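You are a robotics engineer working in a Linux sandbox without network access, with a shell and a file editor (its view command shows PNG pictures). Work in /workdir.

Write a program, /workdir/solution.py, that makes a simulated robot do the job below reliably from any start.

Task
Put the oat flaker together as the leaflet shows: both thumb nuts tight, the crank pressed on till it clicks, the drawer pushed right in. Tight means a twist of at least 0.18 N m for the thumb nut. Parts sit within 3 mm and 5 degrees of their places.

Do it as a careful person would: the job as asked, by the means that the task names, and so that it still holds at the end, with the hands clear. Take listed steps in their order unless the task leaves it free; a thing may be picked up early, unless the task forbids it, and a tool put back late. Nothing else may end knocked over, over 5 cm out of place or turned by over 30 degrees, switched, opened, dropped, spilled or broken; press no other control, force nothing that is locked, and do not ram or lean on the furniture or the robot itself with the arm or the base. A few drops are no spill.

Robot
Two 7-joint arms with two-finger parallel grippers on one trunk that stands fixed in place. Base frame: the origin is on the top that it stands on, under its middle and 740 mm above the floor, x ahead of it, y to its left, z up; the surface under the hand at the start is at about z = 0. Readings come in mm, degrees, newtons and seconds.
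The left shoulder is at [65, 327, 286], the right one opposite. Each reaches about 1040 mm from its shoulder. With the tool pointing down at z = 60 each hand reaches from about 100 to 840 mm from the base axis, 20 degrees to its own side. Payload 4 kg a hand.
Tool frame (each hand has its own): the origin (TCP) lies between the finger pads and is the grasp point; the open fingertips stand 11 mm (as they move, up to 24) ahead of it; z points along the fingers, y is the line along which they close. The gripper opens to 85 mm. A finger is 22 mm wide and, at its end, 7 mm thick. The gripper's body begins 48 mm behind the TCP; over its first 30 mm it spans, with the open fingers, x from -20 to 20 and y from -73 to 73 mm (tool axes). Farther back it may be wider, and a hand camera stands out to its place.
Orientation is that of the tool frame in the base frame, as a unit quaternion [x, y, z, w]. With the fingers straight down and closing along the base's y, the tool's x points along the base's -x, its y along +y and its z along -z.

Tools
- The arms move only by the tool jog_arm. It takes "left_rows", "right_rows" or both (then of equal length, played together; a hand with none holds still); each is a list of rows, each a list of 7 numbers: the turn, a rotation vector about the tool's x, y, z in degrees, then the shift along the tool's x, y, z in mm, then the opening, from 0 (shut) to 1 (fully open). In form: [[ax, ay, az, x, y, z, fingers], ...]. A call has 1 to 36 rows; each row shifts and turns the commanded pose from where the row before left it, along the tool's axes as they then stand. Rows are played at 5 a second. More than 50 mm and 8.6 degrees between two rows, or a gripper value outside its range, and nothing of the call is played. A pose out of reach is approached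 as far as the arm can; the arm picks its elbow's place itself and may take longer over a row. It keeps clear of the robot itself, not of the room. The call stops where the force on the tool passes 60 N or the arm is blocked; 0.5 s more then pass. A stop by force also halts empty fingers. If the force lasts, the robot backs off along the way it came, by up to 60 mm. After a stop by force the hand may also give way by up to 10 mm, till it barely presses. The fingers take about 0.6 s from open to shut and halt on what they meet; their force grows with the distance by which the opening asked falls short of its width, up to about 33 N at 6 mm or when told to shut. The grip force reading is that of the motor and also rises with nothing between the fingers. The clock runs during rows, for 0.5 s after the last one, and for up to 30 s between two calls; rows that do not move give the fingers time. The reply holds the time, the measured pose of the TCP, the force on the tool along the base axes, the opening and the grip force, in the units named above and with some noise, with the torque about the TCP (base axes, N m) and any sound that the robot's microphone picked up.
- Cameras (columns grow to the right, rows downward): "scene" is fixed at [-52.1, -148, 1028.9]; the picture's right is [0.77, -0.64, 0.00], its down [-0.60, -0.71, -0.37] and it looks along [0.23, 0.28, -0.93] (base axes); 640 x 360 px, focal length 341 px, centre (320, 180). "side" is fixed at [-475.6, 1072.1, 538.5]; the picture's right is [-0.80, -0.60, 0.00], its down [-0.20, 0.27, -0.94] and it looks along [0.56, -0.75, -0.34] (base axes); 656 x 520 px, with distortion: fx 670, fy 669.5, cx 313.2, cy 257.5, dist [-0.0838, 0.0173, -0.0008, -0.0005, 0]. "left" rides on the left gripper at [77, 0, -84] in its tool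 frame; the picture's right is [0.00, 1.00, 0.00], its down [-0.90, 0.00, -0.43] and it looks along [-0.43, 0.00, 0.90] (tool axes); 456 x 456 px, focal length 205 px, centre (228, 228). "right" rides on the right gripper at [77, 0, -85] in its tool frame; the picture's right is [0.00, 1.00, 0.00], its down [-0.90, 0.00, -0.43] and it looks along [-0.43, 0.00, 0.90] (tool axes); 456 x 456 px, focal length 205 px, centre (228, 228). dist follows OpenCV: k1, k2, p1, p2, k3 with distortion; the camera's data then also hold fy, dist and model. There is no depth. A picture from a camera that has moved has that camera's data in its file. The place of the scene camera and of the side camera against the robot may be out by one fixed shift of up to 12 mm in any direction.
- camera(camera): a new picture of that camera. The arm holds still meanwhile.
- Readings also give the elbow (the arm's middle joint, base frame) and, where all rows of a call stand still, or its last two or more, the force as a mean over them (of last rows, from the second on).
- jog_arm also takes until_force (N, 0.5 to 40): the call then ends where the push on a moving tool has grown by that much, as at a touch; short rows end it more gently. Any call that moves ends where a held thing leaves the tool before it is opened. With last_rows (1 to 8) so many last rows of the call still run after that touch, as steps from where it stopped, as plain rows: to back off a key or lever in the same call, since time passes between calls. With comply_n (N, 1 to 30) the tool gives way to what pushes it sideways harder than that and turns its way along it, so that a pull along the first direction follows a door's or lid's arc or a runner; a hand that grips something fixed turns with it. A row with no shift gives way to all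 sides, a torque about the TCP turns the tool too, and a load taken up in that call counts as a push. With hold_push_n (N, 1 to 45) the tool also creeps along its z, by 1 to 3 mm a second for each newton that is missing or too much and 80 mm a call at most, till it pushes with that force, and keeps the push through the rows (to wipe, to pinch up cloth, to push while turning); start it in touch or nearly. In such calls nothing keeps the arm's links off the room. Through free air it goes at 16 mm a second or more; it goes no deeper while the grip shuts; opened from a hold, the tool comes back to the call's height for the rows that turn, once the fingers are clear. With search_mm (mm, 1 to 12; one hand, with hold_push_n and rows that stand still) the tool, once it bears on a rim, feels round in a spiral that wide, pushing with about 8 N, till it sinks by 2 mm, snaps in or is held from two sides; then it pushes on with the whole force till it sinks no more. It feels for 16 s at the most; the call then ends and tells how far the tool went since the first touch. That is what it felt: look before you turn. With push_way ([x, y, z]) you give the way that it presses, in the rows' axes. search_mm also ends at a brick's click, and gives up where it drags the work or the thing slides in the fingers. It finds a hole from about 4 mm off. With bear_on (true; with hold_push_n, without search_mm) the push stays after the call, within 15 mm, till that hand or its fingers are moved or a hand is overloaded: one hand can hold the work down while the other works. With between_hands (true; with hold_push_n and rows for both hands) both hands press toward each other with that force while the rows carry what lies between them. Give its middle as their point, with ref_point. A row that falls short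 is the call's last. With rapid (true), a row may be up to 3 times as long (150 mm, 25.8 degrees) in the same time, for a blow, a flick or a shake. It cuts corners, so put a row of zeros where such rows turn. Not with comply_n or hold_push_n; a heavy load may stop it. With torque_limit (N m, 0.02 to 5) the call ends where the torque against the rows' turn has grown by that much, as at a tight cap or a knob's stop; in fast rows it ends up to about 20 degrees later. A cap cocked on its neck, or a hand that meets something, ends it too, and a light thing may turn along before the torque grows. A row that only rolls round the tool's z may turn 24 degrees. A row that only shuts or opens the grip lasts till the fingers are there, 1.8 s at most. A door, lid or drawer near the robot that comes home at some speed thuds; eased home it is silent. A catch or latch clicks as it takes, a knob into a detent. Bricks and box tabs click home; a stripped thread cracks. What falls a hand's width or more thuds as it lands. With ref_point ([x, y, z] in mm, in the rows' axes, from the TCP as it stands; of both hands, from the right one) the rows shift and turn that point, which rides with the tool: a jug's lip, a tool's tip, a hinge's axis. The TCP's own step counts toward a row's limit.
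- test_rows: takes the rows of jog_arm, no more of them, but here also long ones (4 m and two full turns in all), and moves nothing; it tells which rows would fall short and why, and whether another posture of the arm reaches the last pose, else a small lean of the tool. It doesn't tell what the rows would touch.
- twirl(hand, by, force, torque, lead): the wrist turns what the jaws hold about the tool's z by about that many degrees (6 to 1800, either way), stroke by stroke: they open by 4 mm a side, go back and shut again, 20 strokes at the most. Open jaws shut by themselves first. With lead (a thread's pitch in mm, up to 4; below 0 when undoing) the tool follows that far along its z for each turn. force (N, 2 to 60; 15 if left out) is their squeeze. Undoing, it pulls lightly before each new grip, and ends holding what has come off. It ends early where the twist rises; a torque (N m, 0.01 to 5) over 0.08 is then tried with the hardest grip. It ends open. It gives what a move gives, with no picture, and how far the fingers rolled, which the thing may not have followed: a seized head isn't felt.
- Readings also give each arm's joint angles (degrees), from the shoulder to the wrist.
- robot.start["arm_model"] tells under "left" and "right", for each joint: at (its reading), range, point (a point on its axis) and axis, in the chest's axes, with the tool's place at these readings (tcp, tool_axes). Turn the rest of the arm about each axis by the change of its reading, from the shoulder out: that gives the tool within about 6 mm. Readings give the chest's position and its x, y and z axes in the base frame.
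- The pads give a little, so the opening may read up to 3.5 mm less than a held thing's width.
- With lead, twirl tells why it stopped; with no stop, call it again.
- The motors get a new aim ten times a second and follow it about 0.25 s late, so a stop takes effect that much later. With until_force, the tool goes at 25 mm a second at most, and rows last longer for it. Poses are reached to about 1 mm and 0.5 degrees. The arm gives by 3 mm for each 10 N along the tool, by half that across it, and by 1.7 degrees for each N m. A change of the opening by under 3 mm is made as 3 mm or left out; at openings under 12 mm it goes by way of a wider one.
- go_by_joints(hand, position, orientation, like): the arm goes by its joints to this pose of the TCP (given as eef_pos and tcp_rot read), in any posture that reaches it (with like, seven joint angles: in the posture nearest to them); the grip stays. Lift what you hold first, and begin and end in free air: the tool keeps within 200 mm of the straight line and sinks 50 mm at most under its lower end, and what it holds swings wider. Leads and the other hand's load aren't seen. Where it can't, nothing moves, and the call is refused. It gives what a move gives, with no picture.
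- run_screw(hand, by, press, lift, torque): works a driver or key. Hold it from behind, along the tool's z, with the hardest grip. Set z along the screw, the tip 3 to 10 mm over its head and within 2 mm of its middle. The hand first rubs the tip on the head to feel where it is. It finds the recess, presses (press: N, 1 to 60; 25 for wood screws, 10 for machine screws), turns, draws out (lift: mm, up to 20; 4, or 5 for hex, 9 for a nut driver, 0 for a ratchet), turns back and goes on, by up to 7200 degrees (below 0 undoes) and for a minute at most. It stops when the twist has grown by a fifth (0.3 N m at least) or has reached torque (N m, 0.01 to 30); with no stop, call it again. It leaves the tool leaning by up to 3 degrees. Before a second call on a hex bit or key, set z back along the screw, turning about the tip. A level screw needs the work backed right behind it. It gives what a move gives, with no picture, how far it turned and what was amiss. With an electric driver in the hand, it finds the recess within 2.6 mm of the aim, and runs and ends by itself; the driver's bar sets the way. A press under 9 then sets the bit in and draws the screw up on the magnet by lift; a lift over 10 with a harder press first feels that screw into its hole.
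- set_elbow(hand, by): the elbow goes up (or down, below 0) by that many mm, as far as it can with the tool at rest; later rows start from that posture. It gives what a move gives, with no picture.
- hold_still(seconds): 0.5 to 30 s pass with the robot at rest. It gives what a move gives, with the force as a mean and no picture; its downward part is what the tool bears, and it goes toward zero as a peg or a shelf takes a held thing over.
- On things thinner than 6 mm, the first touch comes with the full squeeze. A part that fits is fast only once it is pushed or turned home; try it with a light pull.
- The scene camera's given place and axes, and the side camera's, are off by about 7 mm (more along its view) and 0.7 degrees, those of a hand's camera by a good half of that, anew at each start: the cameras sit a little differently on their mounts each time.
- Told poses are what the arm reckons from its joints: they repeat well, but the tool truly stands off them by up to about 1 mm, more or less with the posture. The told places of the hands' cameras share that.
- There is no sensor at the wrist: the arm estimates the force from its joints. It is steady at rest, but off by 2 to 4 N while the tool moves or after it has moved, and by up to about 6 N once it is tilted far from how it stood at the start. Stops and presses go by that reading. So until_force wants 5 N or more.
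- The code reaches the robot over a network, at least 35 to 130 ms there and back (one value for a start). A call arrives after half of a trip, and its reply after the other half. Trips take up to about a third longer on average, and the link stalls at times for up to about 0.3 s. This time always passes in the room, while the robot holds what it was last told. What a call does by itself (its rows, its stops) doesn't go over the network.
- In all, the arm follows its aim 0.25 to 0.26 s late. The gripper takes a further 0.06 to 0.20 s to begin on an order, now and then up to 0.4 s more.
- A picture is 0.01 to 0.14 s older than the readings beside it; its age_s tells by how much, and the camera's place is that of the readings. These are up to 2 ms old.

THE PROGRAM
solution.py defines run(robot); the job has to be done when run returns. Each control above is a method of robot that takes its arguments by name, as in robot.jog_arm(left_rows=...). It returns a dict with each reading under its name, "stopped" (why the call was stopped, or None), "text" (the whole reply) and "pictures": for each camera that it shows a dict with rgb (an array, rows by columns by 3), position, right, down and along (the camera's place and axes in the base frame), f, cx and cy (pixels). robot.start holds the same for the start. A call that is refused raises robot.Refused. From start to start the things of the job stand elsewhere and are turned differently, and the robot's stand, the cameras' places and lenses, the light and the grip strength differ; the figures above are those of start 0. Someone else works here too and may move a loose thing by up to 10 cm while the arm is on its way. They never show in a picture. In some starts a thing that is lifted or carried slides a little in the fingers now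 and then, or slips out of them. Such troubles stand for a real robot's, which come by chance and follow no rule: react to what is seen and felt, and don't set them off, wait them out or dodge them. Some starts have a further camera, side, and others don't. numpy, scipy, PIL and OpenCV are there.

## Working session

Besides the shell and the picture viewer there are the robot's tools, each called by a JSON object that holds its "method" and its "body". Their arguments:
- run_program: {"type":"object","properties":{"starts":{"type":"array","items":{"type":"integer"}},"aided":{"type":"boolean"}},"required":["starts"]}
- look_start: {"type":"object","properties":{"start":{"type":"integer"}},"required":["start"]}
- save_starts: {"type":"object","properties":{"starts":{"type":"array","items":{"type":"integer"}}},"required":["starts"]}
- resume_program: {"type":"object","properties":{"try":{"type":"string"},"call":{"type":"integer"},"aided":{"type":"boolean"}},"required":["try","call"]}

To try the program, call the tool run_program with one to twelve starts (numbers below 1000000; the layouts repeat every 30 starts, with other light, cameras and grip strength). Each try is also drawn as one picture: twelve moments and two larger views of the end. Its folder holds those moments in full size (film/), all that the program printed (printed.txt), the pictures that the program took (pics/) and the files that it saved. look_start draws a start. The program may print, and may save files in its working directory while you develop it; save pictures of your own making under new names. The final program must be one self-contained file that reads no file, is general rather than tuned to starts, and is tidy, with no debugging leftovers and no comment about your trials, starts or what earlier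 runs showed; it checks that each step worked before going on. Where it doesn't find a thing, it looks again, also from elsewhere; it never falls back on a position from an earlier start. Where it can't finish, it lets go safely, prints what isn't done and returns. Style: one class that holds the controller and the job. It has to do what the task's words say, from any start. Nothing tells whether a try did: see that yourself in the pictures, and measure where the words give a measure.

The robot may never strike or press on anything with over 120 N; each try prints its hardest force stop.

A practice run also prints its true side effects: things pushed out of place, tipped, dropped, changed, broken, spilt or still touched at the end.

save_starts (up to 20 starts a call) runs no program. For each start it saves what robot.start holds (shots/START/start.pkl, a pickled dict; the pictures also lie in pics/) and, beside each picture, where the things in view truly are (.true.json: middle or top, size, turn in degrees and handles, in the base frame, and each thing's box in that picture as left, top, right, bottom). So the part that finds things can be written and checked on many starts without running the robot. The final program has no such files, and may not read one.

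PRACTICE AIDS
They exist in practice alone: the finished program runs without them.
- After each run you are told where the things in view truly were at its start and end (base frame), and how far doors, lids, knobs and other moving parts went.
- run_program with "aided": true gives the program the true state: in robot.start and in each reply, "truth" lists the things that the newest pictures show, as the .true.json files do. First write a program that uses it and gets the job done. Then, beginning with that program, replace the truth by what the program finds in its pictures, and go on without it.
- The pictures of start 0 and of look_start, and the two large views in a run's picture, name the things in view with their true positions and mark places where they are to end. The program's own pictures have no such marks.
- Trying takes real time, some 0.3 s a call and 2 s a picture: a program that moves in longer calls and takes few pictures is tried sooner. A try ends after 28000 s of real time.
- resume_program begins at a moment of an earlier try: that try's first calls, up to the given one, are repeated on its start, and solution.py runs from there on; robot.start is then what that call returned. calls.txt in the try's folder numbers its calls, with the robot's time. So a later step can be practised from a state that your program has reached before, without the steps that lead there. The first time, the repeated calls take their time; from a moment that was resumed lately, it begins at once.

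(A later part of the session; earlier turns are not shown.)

```bash
cd /workdir && cat src/a_geo.py src/b_parts.py
```

```text
"""Puts the oat flaker together: rollers, bearing blocks, cover, nuts, hopper, crank, drawer.

Lengths are in mm and angles in degrees.  A pose is a 4 x 4 matrix in the base frame.
"""
import itertools
from types import SimpleNamespace as Rec

import cv2
import numpy as np
from numpy.linalg import inv
from scipy.spatial import ConvexHull
from scipy.spatial.transform import Rotation

X, Y, Z = np.eye(3)


# ---------------------------------------------------------------- poses

def unit(v):
    return v / (np.linalg.norm(v, axis=-1, keepdims=True) + 1e-12)


def turn(axis, angle):
    return cv2.Rodrigues(np.radians(angle) * np.asarray(axis, float))[0]


def pose(p=(0, 0, 0), R=None):
    T = np.eye(4)
    T[:3, 3] = p
    if R is not None:
        T[:3, :3] = R
    return T


def spin(axis, angle):
    return pose(R=turn(axis, angle))


def place(T, points):
    return np.asarray(points, float) @ T[:3, :3].T + T[:3, 3]


def shifted(T, by):
    return pose(T[:3, 3] + by, T[:3, :3])


def rotvec(R):
    return Rotation.from_matrix(R).as_rotvec(degrees=True)


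def gap(A, B):
    """Shift and turn (base axes) that take pose A to pose B."""
    return np.r_[B[:3, 3] - A[:3, 3], rotvec(B[:3, :3] @ A[:3, :3].T)]


def nudged(T, step):
    return pose(T[:3, 3] + step[:3], turn(step[3:6], 1) @ T[:3, :3])


def apart(A, B):
    step = gap(A, B)
    return np.linalg.norm(step[:3]), np.linalg.norm(step[3:])


def between(A, B, step, twist):
    """Poses on the straight way from A to B, at most so many mm and degrees apart."""
    move = gap(A, B)
    count = int(max(np.linalg.norm(move[:3]) / step, np.linalg.norm(move[3:]) / twist)) + 1
    return [nudged(A, move * (i + 1) / count) for i in range(count)]


def sweep(A, B, swing):
    """Poses from A to B, both included, turning about the upright the way round nearest to swing."""
    whole = B[:3, :3] @ A[:3, :3].T
    yaw = np.degrees(np.arctan2(whole[1, 0] - whole[0, 1], whole[0, 0] + whole[1, 1]))
    yaw += 360 * round((swing - yaw) / 360)
    move = gap(A, pose(B[:3, 3], turn(Z, -yaw) @ B[:3, :3]))
    count = int(max(np.linalg.norm(move[:3]) / 24, (abs(yaw) + np.linalg.norm(move[3:])) / 8)) + 1
    return [nudged(nudged(A, move * t), np.r_[0, 0, 0, 0, 0, yaw * t]) for t in np.linspace(0, 1, count + 1)]


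def raised(T, height):
    return shifted(T, (height - T[2, 3]) * Z)


def heading(v):
    return np.degrees(np.arctan2(v[1], v[0]))


def angle_between(a, b):
    return np.degrees(np.arccos(np.clip(unit(a) @ unit(b), -1, 1)))


# ---------------------------------------------------------------- shapes

def box(xs, ys, zs):
    return np.array(list(itertools.product(xs, ys, zs)), float)


def prism(xs, outline_yz):
    return np.array([(x, y, z) for x in xs for y, z in outline_yz], float)


def circle(centre, axis, radius, count):
    """Points and tangents of a circle."""
    a = unit(np.cross(axis, (0.0, 1.0, 0.001)))
    b = np.cross(axis, a)
    t = np.linspace(0, 2 * np.pi, count, endpoint=False)[:, None]
    return centre + radius * (np.cos(t) * a + np.sin(t) * b), np.cos(t) * b - np.sin(t) * a


def faces(corners):
    planes = ConvexHull(corners).equations
    return planes[np.sort(np.unique(planes.round(2) + 0.0, axis=0, return_index=True)[1])]


def convex_set(solids):
    planes = [faces(s) for s in solids]
    return Rec(planes=np.vstack(planes).astype(np.float32),
               first=np.cumsum([0] + [len(p) for p in planes[:-1]]))


def clearance(body, points):
    """About how far each point lies outside a set of convex solids; below 0 is inside."""
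    side = points.astype(np.float32) @ body.planes[:, :3].T + body.planes[:, 3]
    return np.maximum.reduceat(side, body.first, axis=-1).min(-1)


def hidden(body, points, eye, shrink=0.05):
    """Which points a set of convex solids hides from the eye."""
    normals, offsets = body.planes[:, :3].T, body.planes[:, 3] + np.float32(shrink)
    near = points.astype(np.float32) @ normals + offsets
    fall = near - (eye.astype(np.float32) @ normals + offsets)
    t = near / np.where(abs(fall) < 1e-6, np.float32(1e-6), fall)
    enter = np.maximum.reduceat(np.where(fall > -1e-6, t, 0), body.first, axis=1)
    leave = np.minimum.reduceat(np.where(fall > -1e-6, 1, t), body.first, axis=1)
    return (np.maximum(enter, 0) < np.minimum(leave, 1)).any(1)


def shape(solids=(), turned=(), holes=(), unseen=(), step=2.5):
    """A part made of convex solids and turned bodies (origin, axis, [(along, radius), ...]).

    holes are rims (centre, axis, radius); unseen solids hide things but give no edges.
    """
    points, tangents, cones = [], [], []
    for corners in solids:
        planes = faces(corners)
        on = abs(corners @ planes[:, :3].T + planes[:, 3]) < 0.02
        for i, j in itertools.combinations(range(len(corners)), 2):
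            if (on[i] & on[j]).sum() >= 2:
                run = corners[j] - corners[i]
                count = int(np.linalg.norm(run) / step + 0.63) or 1
                points.append(corners[i] + (np.arange(count)[:, None] + 0.5) / count * run)
                tangents.append(np.tile(unit(run), (count, 1)))
    drums, bends = [], []
    rims = list(holes)
    for origin, axis, profile in turned:
        slopes = unit(np.diff([(profile[0][0], 0), *profile, (profile[-1][0], 0)], axis=0))
        for (s, r), before, after in zip(profile, slopes, slopes[1:]):
            centre = np.add(origin, s * axis)
            if before @ after < 0.62:
                rims.append((centre, axis, r))
            else:
                p, t = circle(centre, axis, r, int(6.3 * r / step))
                bends.append((p, t, *(along * unit(p - centre) - out * axis for along, out in (before, after))))
        for (s0, r0), (s1, r1) in zip(profile, profile[1:]):
            if abs(s1 - s0) > 0.2:
                ends = np.add(origin, s0 * axis), np.add(origin, s1 * axis)
                cones.append((ends[0], ends[1], r0, r1))
                drums.append(np.vstack([circle(ends[0], axis, r0, 16)[0],
                                        circle(ends[1], axis, r1, 16)[0]]))
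    body = convex_set([*solids, *drums, *unseen])
    if points:
        p, t = np.vstack(points), np.vstack(tangents)
        a = unit(np.cross(t, (0.31, 0.53, 0.79)))
        w = np.linspace(0, 2 * np.pi, 24, endpoint=False)[:, None, None]
        around = p + 0.3 * (np.cos(w) * a + np.sin(w) * np.cross(t, a))
        filled = (clearance(body, around) < 0).sum(0)
        crease = (abs(filled - 12) > 1) & (filled < 23)
        points, tangents = [p[crease]], [t[crease]]
    for centre, axis, radius in rims:
        p, t = circle(np.asarray(centre, float), axis, radius, max(14, int(6.3 * radius / step)))
        points.append(p)
        tangents.append(t)
    return Rec(body=body, points=np.vstack(points), tangents=np.vstack(tangents), cones=cones, bends=bends,
               corners=np.vstack([*solids, *drums, *unseen]), step=step)


def outline(form, eye):
    """The points and tangents of the edges and contours seen from the eye (part's frame)."""
    points, tangents = [form.points], [form.tangents]
    for p, t, one_side, other_side in form.bends:
        contour = ((eye - p) * one_side).sum(1) * ((eye - p) * other_side).sum(1) < 0
        points.append(p[contour])
        tangents.append(t[contour])
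    for a, b, r0, r1 in form.cones:
        length = np.linalg.norm(b - a)
        axis = (b - a) / length
        along = (eye - a) @ axis
        out = eye - a - along * axis
        cosine = (r0 + (r1 - r0) * along / length) / (np.linalg.norm(out) + 1e-9)
        count = int(length / form.step + 0.13)
        if abs(cosine) < 0.97 and count:
            for side in (-1, 1):
                way = cosine * unit(out) + side * np.sqrt(1 - cosine ** 2) * np.cross(axis, unit(out))
                run = b + r1 * way - a - r0 * way
                points.append(a + r0 * way + (np.arange(count)[:, None] + 0.5) / count * run)
                tangents.append(np.tile(unit(run), (count, 1)))
    points, tangents = np.vstack(points), np.vstack(tangents)
    seen = ~hidden(form.body, points, eye)
    return points[seen], tangents[seen]


# ---------------------------------------------------------------- the things of the job
# The flaker's own frame stands on the table midway between the studs: x points to the crank's
# side, y to the back.  Each part is modelled the way round that it is fitted.

CHEEK_TOP, AXLE_HEIGHT, SLOT_Y, STUD_X, STUD_TOP, BASE_TOP = 122.0, 100.0, 18.5, 42.0, 155.0, 14.0
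BOARD_TOP, HUB_LENGTH = 8.0, 21.25
CRANK_END = [(58.8, 3.5), (58.8, 7), (61.7, 7), (61.7, 3.5), (77.2, 3.5)]
KNOB = ((0, -47.5, 27.5), -Y, [(0, 3.5), (10, 3.5), (10, 8.8), (19.7, 8.8)])


def frame_shape():
    front = [(-45, 14), (-22.7, 14), (-22.7, 118.7), (-24.7, 122), (-37, 122), (-45, 114)]
    back = [(51, 14), (22.7, 14), (22.7, 118.7), (24.7, 122), (39, 122), (51, 110)]
    closed = [(51, 14), (51, 110), (39, 122)]
    solids = [prism((-57, -51), closed + [(-37, 122), (-45, 114), (-45, 14)]),
              prism((51, 57), closed + [(-14.3, 122), (-14.3, 14)]),
              box((-33, 33), (45, 51), (14, 74))]
    for inner, outer, through in ((-33, -51, -51), (33, 51, 57)):
        solids += [prism((inner, through), front), prism((inner, outer), back),
                   box((inner, outer), (-14.3, 14.3), (14, 122)),
                   box((inner, through), (-22.7, -14.3), (14, 96.3)),
                   box((inner, outer), (14.3, 22.7), (14, 96.3))]
    studs = [((x, 0, 0), Z, [(CHEEK_TOP, 4), (STUD_TOP, 4)]) for x in (-STUD_X, STUD_X)]
    return shape(solids, studs, unseen=[box((-75, 75), (-100, 60), (0, BASE_TOP))])


def roller_shape(right_end):
    profile = [(-49.3, 3.5), (-30.5, 3.5), (-30.5, 18), (30.5, 18), (30.5, 3.5)] + right_end
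    return shape(turned=[((0, 0, 0), X, profile)], step=2)


def drawer_shape():
    solids = [box((-31, 31), (-47.5, 47.5), (0, 4))]
    for s in (-1, 1):
        solids += [box((26 * s, 31 * s), (-47.5, 47.5), (0, 46)), box((-31, 31), (42.5 * s, 47.5 * s), (0, 46))]
    return shape(solids, [KNOB])


def board_shape():
    solids = [box((-110, 110), (-100, 100), (0, BOARD_TOP - 0.6))]
    for s in (-1, 1):
        solids += [box((104 * s, 110 * s), (-100, 100), (0, BOARD_TOP)), box((-110, 110), (94 * s, 100 * s), (0, BOARD_TOP))]
    return shape(solids, step=8)


SHAPES = {
    "leaflet": shape([prism((-210, 210), [(-96, 0), (-95, 0), (48, 264), (47, 264)])], step=10,
                     unseen=[prism((-190, 190), [(-82, 24), (-60, 24), (56, 236), (34, 236)]),
                             prism((-208, 208), [(-94, 0), (-40, 0), (-40, 98)]),
                             prism((-30, 30), [(-82, 0), (96, 0), (34, 236)])]),
    "rough frame": shape([box((-75, 75), (-100, 60), (0, BASE_TOP - 1)), box((-33, 33), (45, 51), (BASE_TOP, 74))]
                         + [prism((33 * s, 57 * s), [(-45, 14), (-45, 114), (-37, 122), (39, 122), (51, 110), (51, 14)])
                            for s in (-1, 1)], step=5),
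    "board": board_shape(),
    "frame": frame_shape(),
    "short roller": roller_shape([(49.3, 3.5)]),
    "long roller": roller_shape(CRANK_END),
    "block": shape([box((-9, 9), (-34, 34), (0, 12)), box((-7, 7), (14.7, 22.3), (-17.5, 0)),
                    box((-7, 7), (-22.3, -14.7), (-17.5, 0))],
                   holes=[((0, 0, z), Z, 4.4) for z in (0, 12)], step=1.7),
    "cover": shape([box((-57, 57), (-26, 26), (0, 6))],
                   holes=[((x, 0, z), Z, r) for x, r in ((-STUD_X, 4.4), (0, 13.2), (STUD_X, 4.4)) for z in (0, 6)],
                   step=2),
    "nut": shape(turned=[((0, 0, 0), Z, [(0, 8), (5.2, 8), (5.2, 13.6), (16.8, 13.4)])],
                 holes=[((0, 0, z), Z, 3.9) for z in (0, 16.8)], step=1.2),
    "hopper": shape(turned=[((0, 0, 0), Z, [(0, 12), (7.4, 12), (7.4, 18.9), (11.4, 18.9), (11.4, 16.2),
                                            (47.5, 28.6), (77.7, 29.05)])],
                    holes=[((0, 0, 77.7), Z, 27.05)], step=2),
    "crank": shape([box((17.25, HUB_LENGTH), (-6.1, 6.1), (-65.7, 0))],
                   [((0, 0, 0), X, [(0, 10.85), (HUB_LENGTH, 10.85)]),
                    ((0, 0, -60), X, [(21.6, 7), (28.3, 10.95), (60, 10.95), (64.65, 7)])],
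                   holes=[((0, 0, 0), X, 4.3)], step=1.5),
    "drawer": drawer_shape(),
}

# The small details that tell a part from its look-alikes, or one of its ends from the other.
MARKS = {
    "long roller": shape(turned=[((0, 0, 0), X, CRANK_END)], step=1.5),
    "nut": shape(turned=[((0, 0, 0), Z, [(16.5, 3.9), (16.8, 3.9)])], step=1.2),
    "drawer": shape(turned=[KNOB], step=1.5),
}


def rest(axis=X, angle=0, period=360, rank=0):
    """A way to lie on a level top.  It looks the same after period degrees about the upright,
    and rank tells how often the part has to be turned over before it can be fitted."""
    return Rec(pose=spin(axis, angle), period=period, rank=rank)


RESTS = {
    "leaflet": [rest()], "board": [rest(period=180)], "rough frame": [rest()],
    "short roller": [rest(period=180)], "long roller": [rest()], "cover": [rest(period=180)],
    "block": [rest(period=180), rest(X, 12), rest(Y, 90, rank=1), rest(X, 90, rank=1), rest(Y, 180, 180, rank=2)],
    "nut": [rest(period=1), rest(X, 90, rank=1), rest(X, 40, rank=1), rest(X, 180, 1, rank=2)],
    "hopper": [rest(period=1), rest(X, 76, rank=1), rest(X, 90, rank=1), rest(X, 180, 1, rank=2)],
    "crank": [rest(X, 90), rest(X, -90)],
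    "drawer": [rest(), rest(X, -90, rank=1), rest(Y, 90, rank=2), rest(Y, -90, rank=2), rest(X, 180, rank=2)],
}


def corners(kind, T):
    return place(T, SHAPES[kind].corners)


def middle(kind, T):
    return place(T, (SHAPES[kind].corners.min(0) + SHAPES[kind].corners.max(0)) / 2)


def radius(kind):
    return np.linalg.norm(SHAPES[kind].corners - middle(kind, np.eye(4)), axis=1).max()


def lie_of(thing):
    """The way of lying that is nearest to a thing's pose."""
    def slant(up):
        return (np.hypot(*up[:2]), up[2]) if thing.kind in ("nut", "hopper") else (abs(up[0]), abs(up[1]), up[2])

    if thing.kind in ("nut", "hopper", "block"):
        return max(RESTS[thing.kind], key=lambda lie: np.dot(slant(lie.pose[2, :3]), slant(thing.pose[2, :3])))
    return max(RESTS[thing.kind], key=lambda lie: lie.pose[2, :3] @ thing.pose[2, :3])


def resting(kind, lie, spot, yaw):
    """The pose of a part that lies in a given way with its middle over a spot on a level top."""
    T = spin(Z, yaw) @ lie.pose
    return shifted(T, spot - np.r_[middle(kind, T)[:2], corners(kind, T)[:, 2].min()])


# ---------------------------------------------------------------- the robot's own shape

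HANDS = ("left", "right")
FULL_OPENING = 85.3


def fingertip(opening):
    """How far the fingertips stand ahead of the TCP."""
    return np.sqrt(57.15 ** 2 - (min(opening, 85.0) / 2 - 5) ** 2) - 32.5


def gripper_solids(opening):
    """Pads, knuckles and links of both fingers, then palm, body, wrist and camera (tool frame)."""
    half, tip = opening / 2, fingertip(opening)
    solids = []
    for s in (-1, 1):
        for width, corners in (
                (11, [(half, tip), (half + 7, tip), (half + 9.5, tip - 20), (half + 12, tip - 38), (half, tip - 38)]),
                (14, [(half + 1, tip - 38), (half + 16, tip - 34), (half + 31, tip - 48), (half + 1, tip - 52)]),
                (20, [(half + 2, tip - 46), (half + 31, tip - 46), (half / 2.5 + 56, -70), (8, -84), (5, -70)])):
            solids.append(prism((-width, width), [(s * y, z) for y, z in corners]))
    return solids + [box((-20, 20), (-38, 38), (-80, -48)), box((-38, 38), (-42, 42), (-145, -72)),
                     box((-48, 75), (-48, 48), (-200, -145)), box((38, 100), (-24, 24), (-118, -74))]


def skin(solids, spacing):
    """Points all over the solids' edges and face diagonals."""
    points = []
    for corners in solids:
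        for a, b in itertools.combinations(corners, 2):
            points.append(np.linspace(a, b, int(np.linalg.norm(b - a) / spacing) + 2))
    points = np.vstack(points)
    return points[np.unique((points / (0.5 * spacing)).round(), axis=0, return_index=True)[1]]


UPPER_ARM, FOREARM, WRIST_TO_TCP = 420.8, 314.3, 309.5
SWIVELS = np.radians(np.arange(-75, 76, 7.5))
TRUNK = [((0, 0, 0), (0, 0, 150), 55), ((-30, 0, 170), (-330, 0, 950), 35)]


def zyz(R):
    """Both sets of z-y-z angles of each of several rotations."""
    first = np.arctan2(R[:, 1, 2], R[:, 0, 2])
    bend = np.arccos(np.clip(R[:, 2, 2], -1, 1))
    last = np.arctan2(R[:, 2, 1], -R[:, 2, 0])
    both = np.stack([np.c_[first, bend, last], np.c_[first + np.pi, -bend, last + np.pi]])
    return (np.degrees(both) + 180) % 360 - 180


def postures(arm, T):
    """Joint angles and elbow places that reach a tool pose, and the wrist's place."""
    wrist = T[:3, 3] - WRIST_TO_TCP * T[:3, 2]
    span = np.linalg.norm(wrist - arm.shoulder)
    if not 245 < span < UPPER_ARM + FOREARM - 12:
        return np.zeros((0, 7)), np.zeros((0, 3)), wrist
    line = (wrist - arm.shoulder) / span
    aside = unit(np.cross(Z, line))
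    along = (span ** 2 + UPPER_ARM ** 2 - FOREARM ** 2) / (2 * span)
    out = np.cos(SWIVELS)[:, None] * np.cross(line, aside) + np.sin(SWIVELS)[:, None] * aside
    elbows = arm.shoulder + along * line + np.sqrt(UPPER_ARM ** 2 - along ** 2) * out
    upper, lower = unit(elbows - arm.shoulder), unit(wrist - elbows)
    hinge = unit(np.cross(upper, lower))
    shoulder = zyz(np.stack([np.cross(hinge, upper), hinge, upper], axis=2))
    hand = zyz(np.stack([np.cross(hinge, lower), hinge, lower], axis=1) @ (T[:3, :3] * (-1, -1, 1)))
    bend = np.full((len(SWIVELS), 1), angle_between(upper[0], lower[0]))
    joints = np.vstack([np.hstack([s, bend, h]) for s in shoulder for h in hand])
    return joints * arm.signs, np.tile(elbows, (4, 1)), wrist


def line_distance(points, a, b):
    a, run = np.asarray(a, float), np.subtract(b, a)
    t = np.clip((points - a) @ run / (run @ run), 0, 1)
    return np.linalg.norm(points - a - t[..., None] * run, axis=-1)


# ---------------------------------------------------------------- ways to hold the parts

ROLLERS = ("short roller", "long roller")
LEANS = (0, -10, 10, -20, 20, -30, 30, -36, 36, -45, 45, -54, 54, -60, 60)


def pinches(kind, T):
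    """Where a part can be pinched: (middle, closing axis, width, depth for the fingertips, cost).

    Returns those that serve for fitting it, and those that only serve for moving it about.
    """
    up = T[2, :3]

    def round_about(axis, middle, width, depth, cost=0.0, rolls=(0, -12, 12, -24, 24)):
        if abs(axis @ up) > 0.8:
            first = unit(np.cross(axis, (0.0, 1.0, 0.001)))
            return [(middle, turn(axis, a) @ first, width, depth, cost) for a in range(0, 180, 15)]
        return [(middle, turn(axis, a) @ unit(np.cross(axis, up)), width, depth, cost + (a / 20) ** 2) for a in rolls]

    if kind in ROLLERS:
        return round_about(X, (0, 0, 0), 36, 8 if kind == "short roller" else 5), [(11 * up, X, 61, 5.5, 2)]
    if kind == "block":
        return ([((0, 0, 6), X, 18, 5, 0), ((0, 0, 6), Y, 68, 4.5, 1.5)],
                [((0, 0, 6), Z, 12, 7, 1.5)] + [((0, y, 6), X, 18, 5, 3) for y in (-24, 24)])
    if kind == "cover":
        return [((x, 0, 3), Y, 52, depth, cost) for x, depth, cost in ((0, 8, 0), (0, 1.8, 2), (-24, 6, 2), (24, 6, 2))], []
    if kind == "nut":
        return round_about(Z, (0, 0, 11), 28, 6), [((0, 0, 8.4), Z, 17, 6, 1)]
    if kind == "hopper":
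        return round_about(Z, (0, 0, 63), 58, 12), round_about(Z, (0, 0, 9.4), 38, 8, 3) if abs(up[2]) < 0.5 else []
    if kind == "crank":
        return [((19.25, 0, -25.5), X, 4, 7.5, 0)], round_about(X, (40, 0, -60), 22, 6, 1)
    if kind == "frame":
        return [], [((x, 0, 105), X, 24, 13, 0) for x in (-45, 45)]
    return [((0, -30, 32), X, 62, 10, 0)], [((0, 20, 23), X, 62, 3, 3), ((28 * np.sign(up[0]), 0, 23), Z, 46, 18, 1)]


def grasps(kind, T, for_fitting=True):
    """Tool poses that take a part lying at T, at various leans."""
    firm, makeshift = pinches(kind, T)
    for middle, closing, width, depth, cost in firm if for_fitting else firm + makeshift:
        closing = T[:3, :3] @ closing
        if abs(closing[2]) > 0.45:
            continue
        down = unit(closing * closing[2] - Z)
        for y, lean in itertools.product((closing, -closing), LEANS):
            ahead = np.cross(y, down) * (1 if lean >= 0 else -1)
            c, s = np.cos(np.radians(lean)), np.sin(np.radians(abs(lean)))
            z = c * down + s * ahead
            tips = place(T, middle) + depth * down + 11 * ((c - c * c + s * s) * ahead - s * down)
            tool = pose(tips - fingertip(width) * z, np.c_[np.cross(y, z), y, z])
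            hub_out_of_sight = for_fitting and kind == "crank" and tool[:3, 0] @ T[:3, 2] < 0
            yield Rec(tool=tool, width=width, lean=lean, opening=None,
                      cost=cost + (lean / (24 if lean < 0 else 16)) ** 2 + 8 * hub_out_of_sight)


# ---------------------------------------------------------------- where the parts go

def seat(name, kind, at, depth, way=-Z, short=0.0, room=0.8, feel=0.0, hands=HANDS):
    """A part's place in the frame, which it enters along way over so many mm.

    short: how far before its place it is let go; room: the least that the hand needs there;
    feel: how widely to feel for the hole if it does not go in; hands: those that may fit it.
    """
    return Rec(name=name, kind=kind, pose=pose(at), depth=depth, way=way, short=short, room=room, feel=feel,
               hands=hands)


SEATS = [
    seat("short roller", "short roller", (0, SLOT_Y, AXLE_HEIGHT), 26),
    seat("long roller", "long roller", (0, -SLOT_Y, AXLE_HEIGHT), 26, short=16),
    seat("left block", "block", (-STUD_X, 0, CHEEK_TOP), 33, feel=2),
    seat("right block", "block", (STUD_X, 0, CHEEK_TOP), 33, feel=2),
    seat("cover", "cover", (0, 0, 134), 21, feel=2),
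    seat("left nut", "nut", (-STUD_X, 0, 140), 16, short=7.5, feel=2),
    seat("right nut", "nut", (STUD_X, 0, 140), 16, short=7.5, feel=2),
    seat("hopper", "hopper", (0, 0, 132.6), 7.4, feel=3),
    seat("crank", "crank", (62, -SLOT_Y, AXLE_HEIGHT), 17, way=-X, room=4.5, feel=3, hands=("right",)),
    seat("drawer", "drawer", (0, -2.5, BASE_TOP), 90, way=Y, short=52),
]


def variants(kind):
    """The turns of a part on its seat that are just as good, each with a cost."""
    if kind == "short roller":
        return [(spin(X, a) @ spin(Z, b), 0) for a in range(0, 360, 12) for b in (0, 180)]
    if kind == "long roller":
        return [(spin(X, a), 0) for a in range(0, 360, 12)]
    if kind == "block":
        return [(spin(Z, b), 0) for b in (0, 180)]
    if kind == "cover":
        return [(flip @ spin(Z, b), 0) for b in (0, 180) for flip in (np.eye(4), shifted(spin(X, 180), 6 * Z))]
    if kind in ("nut", "hopper"):
        return [(spin(Z, b), 0) for b in range(0, 360, 30)]
    if kind == "crank":
        return [(spin(X, a), -3.5) for a in range(-160, 161, 5)]
    return [(pose(2 * Z), 0)]
```

```bash
cd /workdir && cat src/f_job.py src/h_plan.py
```

```text
# ---------------------------------------------------------------- the controller and the job

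class Trouble(Exception):
    """A step did not work out."""


POINTING_DOWN = np.diag([-1.0, 1.0, -1.0])
CAMERA_PLACE, CAMERA_LEAN = (77, 0, -84), 25.5
SURVEY = [(220, 270, 480, 0, 60), (220, 400, 400, 20, 25), (480, 100, 400, 90, 25), (400, 300, 400, 150, 25),
          (220, 130, 400, 190, 25), (340, 440, 400, 270, 25)]
REACH_LOW, REACH_HIGH = (-60, -600), (740, 660)
BOARDS = ("one board", "other board")
KINDS = {seat.name: seat.kind for seat in SEATS} | dict.fromkeys(BOARDS, "board")
SEARCH_ORDER = (*BOARDS, "drawer", "hopper", "cover", "long roller", "short roller", "crank",
                "left block", "right block", "left nut", "right nut")
FLOORS = {"board": (0,), "cover": (0, 8, 18), "short roller": (0, 9), "long roller": (0, 9)}
FRAME_FLOORS = (BASE_TOP, 82, 106, 118, 122, 134, 140)
PITCH, NUT_TORQUE = 1.25, 0.3
FRAME_LIFT = 12
TOLERANCE = 2.5
JOINT_ROOM = np.array([168, 120, 168, 143, 168, 112, 168])


class FlakerAssembly:
    def __init__(self, robot):
        self.robot = robot
        self.reading = robot.start
        self.things = {}
        self.arms = {hand: self.make_arm(hand) for hand in HANDS}
        self.skins = {}
        self.fitted = []
        self.usual_scores = {}
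        self.failed_poses = []
        self.setbacks = 0
        self.clicked = False
        self.hand = "left"

    def make_arm(self, hand):
        model = self.robot.start["arm_model"][hand]
        sign = np.sign(model["axis"][0][2])
        chest = np.array(self.robot.start["chest position"])
        return Rec(hand=hand, side=1 if hand == "left" else -1, shoulder=chest + model["point"][0] * (X + Y),
                   signs=np.array([sign, 1, -sign, 1, -sign, 1, -sign]), aim=self.tool(hand),
                   opening=FULL_OPENING, mount=np.eye(4), held=None, parked=False)

    # ------------------------------------------------------------ readings and plain moves

    def tool(self, hand):
        return pose(self.reading[hand + "_eef_pos"], Rotation.from_quat(self.reading[hand + "_tcp_rot"]).as_matrix())

    def joints(self, hand):
        return np.array(self.reading[hand + "_joint angles"])

    def width(self, hand):
        return self.reading[hand + "_grip_width"]

    def force(self, hand):
        return np.array(self.reading[hand + "_force"])

    def other(self, hand):
        return HANDS[hand == "left"]

    def call(self, control, **arguments):
        try:
            self.reading = getattr(self.robot, control)(**arguments)
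        except self.robot.Refused as refusal:
            raise Trouble(str(refusal)) from refusal
        heard = [line for line in self.reading["text"].splitlines() if line.startswith("heard")]
        self.clicked |= any("snap" in line or "click" in line for line in heard)
        if heard: print("  sound", heard, self.reading.get("heard"))  # DEV
        return self.reading["stopped"]

    def rows(self, hand, path):
        """The rows that lead the commanded pose along a path."""
        arm = self.arms[hand]
        steps = [inv(a) @ b for a, b in zip([arm.aim] + path, path)]
        fingers = float(np.clip(arm.opening / FULL_OPENING, 0, 1))
        return [[*rotvec(s[:3, :3]).tolist(), *s[:3, 3].tolist(), fingers] for s in steps]

    def follow(self, hand, path, **options):
        """Plays a path of poses; returns why it was stopped, if it was."""
        arm = self.arms[hand]
        arm.parked = False
        for first in range(0, len(path), 36):
            piece = path[first:first + 36]
            stopped = self.call("jog_arm", **{hand + "_rows": self.rows(hand, piece)}, **options)
            here = self.tool(hand)
            if stopped and "on the row's line" in stopped:
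                passed = [T for a, b in zip([arm.aim] + piece, piece) for T in between(a, b, 0.25, 0.25)]
                arm.aim = min(passed, key=lambda T: sum(apart(T, here)))
            else:
                arm.aim = piece[-1]
            shift, twist = apart(arm.aim, here)
            if shift > 2.5 or twist > 1.5 or "hold_push_n" in options:
                arm.aim = here
            elif not options:
                arm.aim = nudged(arm.aim, 0.15 * gap(arm.aim, here))
            self.check_grip(hand)
            if stopped and "left the tool" in stopped:
                return self.follow(hand, path[first + int(np.argmin([sum(apart(T, here)) for T in piece])):], **options)
            if stopped:
                return stopped
        return None

    def check_grip(self, hand):
        """Keeps track of a held part, and tells if it is gone."""
        arm = self.arms[hand]
        if arm.held:
            name = arm.held.name
            self.things[name].pose = self.tool(hand) @ arm.held.grip
            if "left the tool" in (self.reading["stopped"] or "") or self.width(hand) < 0.5 * arm.held.width:
                arm.held = None
                raise Trouble(f"the {name} slipped out of the fingers")

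    def glide(self, hand, goal, step=30.0, **options):
        """Moves in a straight line."""
        return self.follow(hand, between(self.arms[hand].aim, goal, step, min(8.0, step)), **options)

    def set_fingers(self, hand, opening):
        self.arms[hand].opening = min(opening, FULL_OPENING)
        self.follow(hand, [self.arms[hand].aim] * 3)

    def reaches(self, hand, path):
        rows = self.rows(hand, path[::-1][::len(path) // 36 + 1][::-1])
        answer = self.robot.test_rows(**{hand + "_rows": rows})["text"]
        if "fall short" in answer: print("  reach", hand, path[-1][:3, 3], path[-1][:3, 2], len(rows), answer)  # DEV
        return "fall short" not in answer

    # ------------------------------------------------------------ room to move

    def posture(self, hand, T):
        """The easiest joint angles for a tool pose and their cost, or None."""
        arm = self.arms[hand]
        joints, elbows, wrist = postures(arm, T)
        if not len(joints) or (abs(wrist[1]) > 620 and wrist[2] < 260):
            return None
        cost = (np.maximum(abs(joints) - (JOINT_ROOM - (40, 30, 40, 12, 40, 20, 40)), 0)
                / (25, 20, 25, 8, 25, 15, 25)) ** 2
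        cost = cost.sum(1) + (np.tile(SWIVELS, 4) / 0.6) ** 2 + (joints[:, 2] / 110) ** 2 + (joints[:, 4] / 110) ** 2
        cost += (np.maximum(55 - joints[:, 3], 0) / 12) ** 2 + (max(40 - wrist[0], 0) / 80) ** 2
        cost[(abs(joints) > JOINT_ROOM).any(1)] = np.inf
        t = np.linspace(0, 1, 6)[:, None, None]
        hand_points = np.vstack([np.linspace(wrist, T[:3, 3] - 50 * T[:3, 2], 6), place(T, (50, 0, -95))])
        links = np.concatenate([elbows + t * (wrist - elbows), np.repeat(hand_points[:, None], len(elbows), 1)])
        idle = self.arms[self.other(hand)].shoulder
        posts = TRUNK + [(a.shoulder * (X + Y), a.shoulder, 55) for a in self.arms.values()] + [(idle, idle + UPPER_ARM * Z, 82)]
        spare = np.min([line_distance(links, a, b).min(0) - width for a, b, width in posts], 0) - 57
        cost += np.where(spare > 0, (np.maximum(25 - spare, 0) / 12) ** 2, np.inf)
        best = np.argmin(cost)
        return Rec(joints=joints[best], cost=cost[best]) if np.isfinite(cost[best]) else None

    def hand_points(self, opening):
        key = int(round(opening))
        if key not in self.skins:
            solids = gripper_solids(key)
            wrist = np.vstack([circle(-z * Z, Z, 48, 12)[0] for z in range(200, 360, 20)])
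            self.skins[key] = np.vstack([skin(solids[:6], 7), skin(solids[6:], 16), wrist])
        return self.skins[key]

    def room(self, points, ignore=(), extra=()):
        """The least distance of some points from the table and the known things."""
        points = points.reshape(-1, 3)
        least = points[:, 2].min()
        for thing in [t for name, t in self.things.items() if name not in ignore] + list(extra):
            form = SHAPES[thing.kind]
            local = place(inv(thing.pose), points)
            near = ((local > form.corners.min(0) - 25) & (local < form.corners.max(0) + 25)).all(1)
            if near.any():
                least = min(least, clearance(form.body, local[near]).min())
        for arm in self.arms.values():
            least = min(least, line_distance(points, arm.shoulder * (X + Y), arm.shoulder).min() - 60)
        return min(least, 25.0)

    def hand_room(self, poses, opening, ignore=(), extra=()):
        points = self.hand_points(opening)
        return self.room(np.array([place(T, points) for T in poses]), ignore, extra)

    def rise_over_loose_things(self, points, ignore):
        """How far some points must rise to pass over the loose things, even ones that were shifted unseen."""
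        rise = 40 - points[:, 2].min()
        for name in {seat.name for seat in SEATS} & set(self.things) - set(self.fitted) - set(ignore):
            corners = place(self.things[name].pose, SHAPES[self.things[name].kind].corners)
            near = np.linalg.norm((points - corners.mean(0))[:, :2], axis=1) < 130
            if near.any():
                rise = max(rise, corners[:, 2].max() + 10 - points[near, 2].min())
        return rise

    def route(self, hand, start, goal, swing=0.0):
        """A path to the goal that keeps as low over the things as is safe, or None."""
        arm = self.arms[hand]
        points, ignore = self.hand_points(self.width(hand)), ()
        if arm.held:
            ignore = (arm.held.name,)
            points = np.vstack([points, place(arm.held.grip, SHAPES[self.things[arm.held.name].kind].points[::3])])
        ends = [(T, self.room(place(T, points), ignore)) for T in (start, goal)]
        line, heights = sweep(start, goal, swing), []
        for T in line:
            need = min(16, *(room - 1.5 + 0.3 * np.linalg.norm((T - end)[:2, 3]) for end, room in ends))
            lowest = min(start[2, 3], goal[2, 3]) if arm.held else T[2, 3]
            if len(line) > 3:
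                lowest = max(lowest, T[2, 3] + self.rise_over_loose_things(place(T, points), ignore))
            clear = (h for h in np.arange(lowest, max(lowest + 60, 420), 12)
                     if self.room(place(raised(T, h), points), ignore) >= need and self.posture(hand, raised(T, h)))
            heights.append(next(clear, None))
            if heights[-1] is None:
                return None
        if any(h > T[2, 3] + 1 for h, T in zip(heights, line)) or arm.held:
            heights = np.r_[heights[0], heights, heights[-1]]
            heights = np.max([heights[:-2], heights[1:-1], heights[2:]], 0)
            heights[0], heights[-1] = max(heights[0], start[2, 3]), max(heights[-1], goal[2, 3])
            heights = np.minimum(np.maximum.accumulate(heights), np.maximum.accumulate(heights[::-1])[::-1])
        stops = [start] + [raised(T, h) for T, h in zip(line, heights)] + [goal]
        return [T for a, b in zip(stops, stops[1:]) if sum(apart(a, b)) > 0.01 for T in between(a, b, 32, 8.3)] or [goal]

    def travel(self, hand, goal):
        """Brings the hand to a pose in free air."""
        arm = self.arms[hand]
        plan = self.posture(hand, goal)
        if plan is None:
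            raise Trouble("a pose is out of reach")
        change = (plan.joints - self.joints(hand)) * arm.signs
        if arm.held or abs(change[[0, 2, 4]]).max() < 110:
            path = self.route(hand, arm.aim, goal, change[::2] @ (1, 1, -1, -1))
            if path and self.reaches(hand, path):
                self.arrive(hand, path)
                if arm.held or abs(plan.joints - self.joints(hand)).max() < 75:
                    return
        if arm.held: print("  gbj held", hand, self.joints(hand), plan.joints)  # DEV
        self.go_by_joints(hand, goal)

    def arrive(self, hand, path):
        stopped = self.follow(hand, path)
        if stopped:
            raise Trouble(stopped)
        shift, twist = apart(self.tool(hand), path[-1])
        if shift > 6 or twist > 3:
            raise Trouble(f"the {hand} hand fell short of a pose")

    def go_by_joints(self, hand, goal):
        """Rises, changes the arm's posture high over the table, and comes down to the goal."""
        arm = self.arms[hand]
        if arm.aim[2, 3] < 330:
            self.glide(hand, shifted(arm.aim, (340 - arm.aim[2, 3]) * Z))
        reason = "there is no way to a pose"
        into_the_open = unit(np.subtract((400, 150 * arm.side, goal[2, 3]), goal[:3, 3]))
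        upright = turn(unit(np.cross(goal[:3, 2], -Z)), angle_between(goal[:3, 2], -Z)) @ goal[:3, :3]
        for R, back, height in itertools.product((goal[:3, :3], upright), (0, 100, 200), (380, 330)):
            above = pose(raised(goal, max(height, goal[2, 3]))[:3, 3] + back * into_the_open, R)
            plan = self.posture(hand, above)
            path = plan and self.route(hand, above, goal)
            if not path:
                continue
            try:
                stopped = self.call("go_by_joints", hand=hand, position=above[:3, 3].tolist(), like=plan.joints.tolist(),
                                    orientation=Rotation.from_matrix(R).as_quat().tolist())
            except Trouble as refusal:
                reason = str(refusal)
                print("  refused", reason)  # DEV
                continue
            arm.parked = False
            arm.aim = self.tool(hand) if stopped else above
            self.check_grip(hand)
            if stopped:
                raise Trouble(stopped)
            if not self.reaches(hand, path):
                raise Trouble("the way down is out of reach")
            return self.arrive(hand, path)
        raise Trouble(reason)

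    def park(self, hand):
        arm = self.arms[hand]
        if not arm.parked:
            self.travel(hand, pose((280, 580 * arm.side, 400), turn(Z, 110 * arm.side) @ POINTING_DOWN))
            arm.parked = True

    def use(self, hand):
        """Makes a hand the working one and gets the other out of its way."""
        self.hand = hand
        self.park(self.other(hand))
        return self.arms[hand]

    def open_wide(self, hand):
        if self.arms[hand].opening < FULL_OPENING and not self.arms[hand].held:
            self.set_fingers(hand, FULL_OPENING)

    # ------------------------------------------------------------ choosing a grasp

    def in_frame(self, T):
        return self.things["frame"].pose @ T

    def way(self, seat):
        return self.things["frame"].pose[:3, :3] @ seat.way

    def misgivings(self, hand, T):
        """A cost for trying a tool pose that has failed before."""
        return sum(3.0 for h, failed in self.failed_poses if h == hand and max(apart(failed, T)) < 12)

    def plan(self, name, goals, approach, most_lean, seat=None):
        """The best hand and grasp for bringing a part to one of the goals (pose, cost), or None.

        approach holds the shifts from a goal that the hand passes on its way in; seat is given if the goals lie on one.
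        """
        thing = self.things[name]
        room, hands = (seat.room, seat.hands) if seat else (0.8, HANDS)
        pairs = []
        for grasp in grasps(thing.kind, thing.pose, seat is not None):
            grasp.relative = inv(thing.pose) @ grasp.tool
            for goal, cost in goals:
                tool = goal @ grasp.relative
                lean = angle_between(tool[:3, 2], -Z)
                if lean <= most_lean:
                    pairs.append((cost + grasp.cost + (lean / 30) ** 2, grasp, goal, tool))
        known, best = {}, None

        def effort(hand, T):
            key = hand, (T[:3] * (9, 9, 9, 0.2)).round().astype(int).tobytes()
            if key not in known:
                known[key] = self.posture(hand, T)
            return known[key]

        for base_cost, grasp, goal, tool in sorted(pairs, key=lambda pair: pair[0]):
            if best and base_cost > best.cost:
                break
            for hand in hands:
                stops = grasp.tool, shifted(grasp.tool, 110 * Z), shifted(tool, approach[0]), shifted(tool, approach[-1])
                if not all(effort(hand, T) for T in stops):
                    continue
                take, put = effort(hand, stops[0]), effort(hand, stops[2])
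                across = max(0, -self.arms[hand].side * grasp.tool[1, 3]) / 120
                cost = base_cost + take.cost + put.cost + across + abs(take.joints - put.joints).max() / 150
                cost += self.misgivings(hand, grasp.tool)
                if best and cost > best.cost:
                    continue
                if grasp.opening is None:
                    grasp.opening = self.approach_opening(name, grasp)
                if grasp.opening and self.hand_room([shifted(tool, by) for by in approach], grasp.width + 5, (name,)) > room:
                    best = Rec(cost=cost, hand=hand, grasp=grasp, goal=goal)
        return best

    def approach_opening(self, name, grasp):
        """The widest useful opening with which the hand gets down to a grasp, or 0."""
        if self.hand_room([grasp.tool], grasp.width, (name,)) > 0.8:
            for spare in (22, 15, 9):
                opening = min(grasp.width + spare, FULL_OPENING)
                if self.hand_room([shifted(grasp.tool, d * Z) for d in (0, 15, 35)], opening) > 1.5:
                    return opening
        return 0

    def plan_fitting(self, seat):
        goals = [(self.in_frame(seat.pose @ S), cost) for S, cost in variants(seat.kind)]
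        approach = [-d * self.way(seat) for d in np.linspace(seat.short, seat.depth + 20, 4)]
        return self.plan(seat.name, goals, approach, 46, seat)

    def free_spots(self, name):
        """Bare places on the table, between the known things, where a part can be set down."""
        def distance(points, spot):
            return -cv2.pointPolygonTest(cv2.convexHull(points[:, :2].astype(np.float32)), tuple(spot[:2]), True)

        outlines = [corners(t.kind, t.pose) for t in self.others(name)]
        places = np.array([t.pose[:2, 3] for t in self.others()] + [arm.shoulder[:2] for arm in self.arms.values()])
        spots, scores = grid(range(200, 520, 20), range(-460, 461, 20), [0]), []
        for spot in spots:
            spare = min(distance(c, spot) - min(c[:, 2].max(), 120) / 4 for c in outlines) - radius(KINDS[name])
            usable = spare > 10 and (places.min(0) < spot[:2]).all() and (spot[:2] < places.max(0) - 20).all()
            scores.append(min(spare, 70) / 30 - np.linalg.norm(spot - (340, 0, 0)) / 100 if usable else -np.inf)
        return peaks(spots, np.array(scores), 3, 90)

    def plan_set_down(self, name, lie, spots, onward=None):
        """The best way to set a part down so that it lies in a given way on one of the spots, or None.

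        onward, if given, plans the part's next move, which must be possible from there.
        """
        thing, goals = self.things[name], []
        start = thing.pose
        falls = (0,) if lie is lie_of(thing) else (0, 4, 9)
        for spot, yaw in itertools.product(spots, range(0, 360, 30)):
            thing.pose = resting(thing.kind, lie, spot, yaw)
            if yaw < lie.period or lie.period > 1:
                after = onward(spot) if onward else Rec(cost=0)
            goals += [(shifted(thing.pose, fall * Z), after.cost + fall / 2) for fall in falls if after]
        thing.pose = start
        return self.plan(name, goals, [d * Z for d in (0, 15, 50)], 61)

    def plan_detour(self, seat):
        """The best way to set a part down, turned over if need be, so that it can be taken again more handily."""
        def better(lie):
            return next(other for other in RESTS[seat.kind] if other.rank == max(lie.rank - 1, 0))

        def onward(spot):
            return self.plan_set_down(seat.name, better(lie), [spot]) if lie.rank else self.plan_fitting(seat)

        spots, now = self.free_spots(seat.name), lie_of(self.things[seat.name])
        for lie in [better(now), now][:1 + (now.rank > 0)]:
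            option = self.plan_set_down(seat.name, lie, spots, onward)
            if option:
                return option
        return None

    def drawer_effort(self, T):
        """How awkward it would be to put the drawer in and push it home with the frame at T."""
        things, seat, efforts = self.things, SEATS[-1], [np.inf]
        self.things = {s.name: Rec(kind=s.kind, pose=T @ s.pose) for s in SEATS[:-1]} | {"frame": Rec(kind="frame", pose=T)}
        for grasp in grasps(seat.kind, T @ seat.pose):
            tools = [shifted(grasp.tool, -d * self.way(seat)) for d in (seat.short, seat.depth + 20)]
            if abs(grasp.lean) <= 10 and self.hand_room(tools, grasp.width + 5) > seat.room:
                plans = [[self.posture(hand, tool) for tool in tools] for hand in HANDS]
                efforts += [max(plan.cost for plan in both) for both in plans if all(both)]
        effort = max(min(efforts), self.plan_drawer_push(seat.short)[0]) if len(efforts) > 1 else np.inf
        self.things = things
        return effort

    def plan_frame_shift(self):
        """The least move of the frame that gets the drawer's way clear of the robot, or None."""
        def spare(T, thing):
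            return clearance(SHAPES[thing.kind].body, place(inv(thing.pose) @ T, SHAPES["rough frame"].points)).min()

        start = self.things["frame"].pose
        steps = grid(range(-75, 76, 15), range(-75, 76, 15), [0], [0], [0], range(-27, 28, 9))
        for step in sorted(steps, key=lambda step: np.linalg.norm(step * (1, 1, 1, 1, 1, 1.2))):
            goal = nudged(start, step)
            crowds = any(spare(goal, t) < min(spare(start, t) - 1, 15) for t in self.others("frame"))
            option = not crowds and self.drawer_effort(goal) < 2.5 and self.plan("frame", [(goal, 0)], [0 * Z, 12 * Z], 21)
            if option:
                return option
        return None
```

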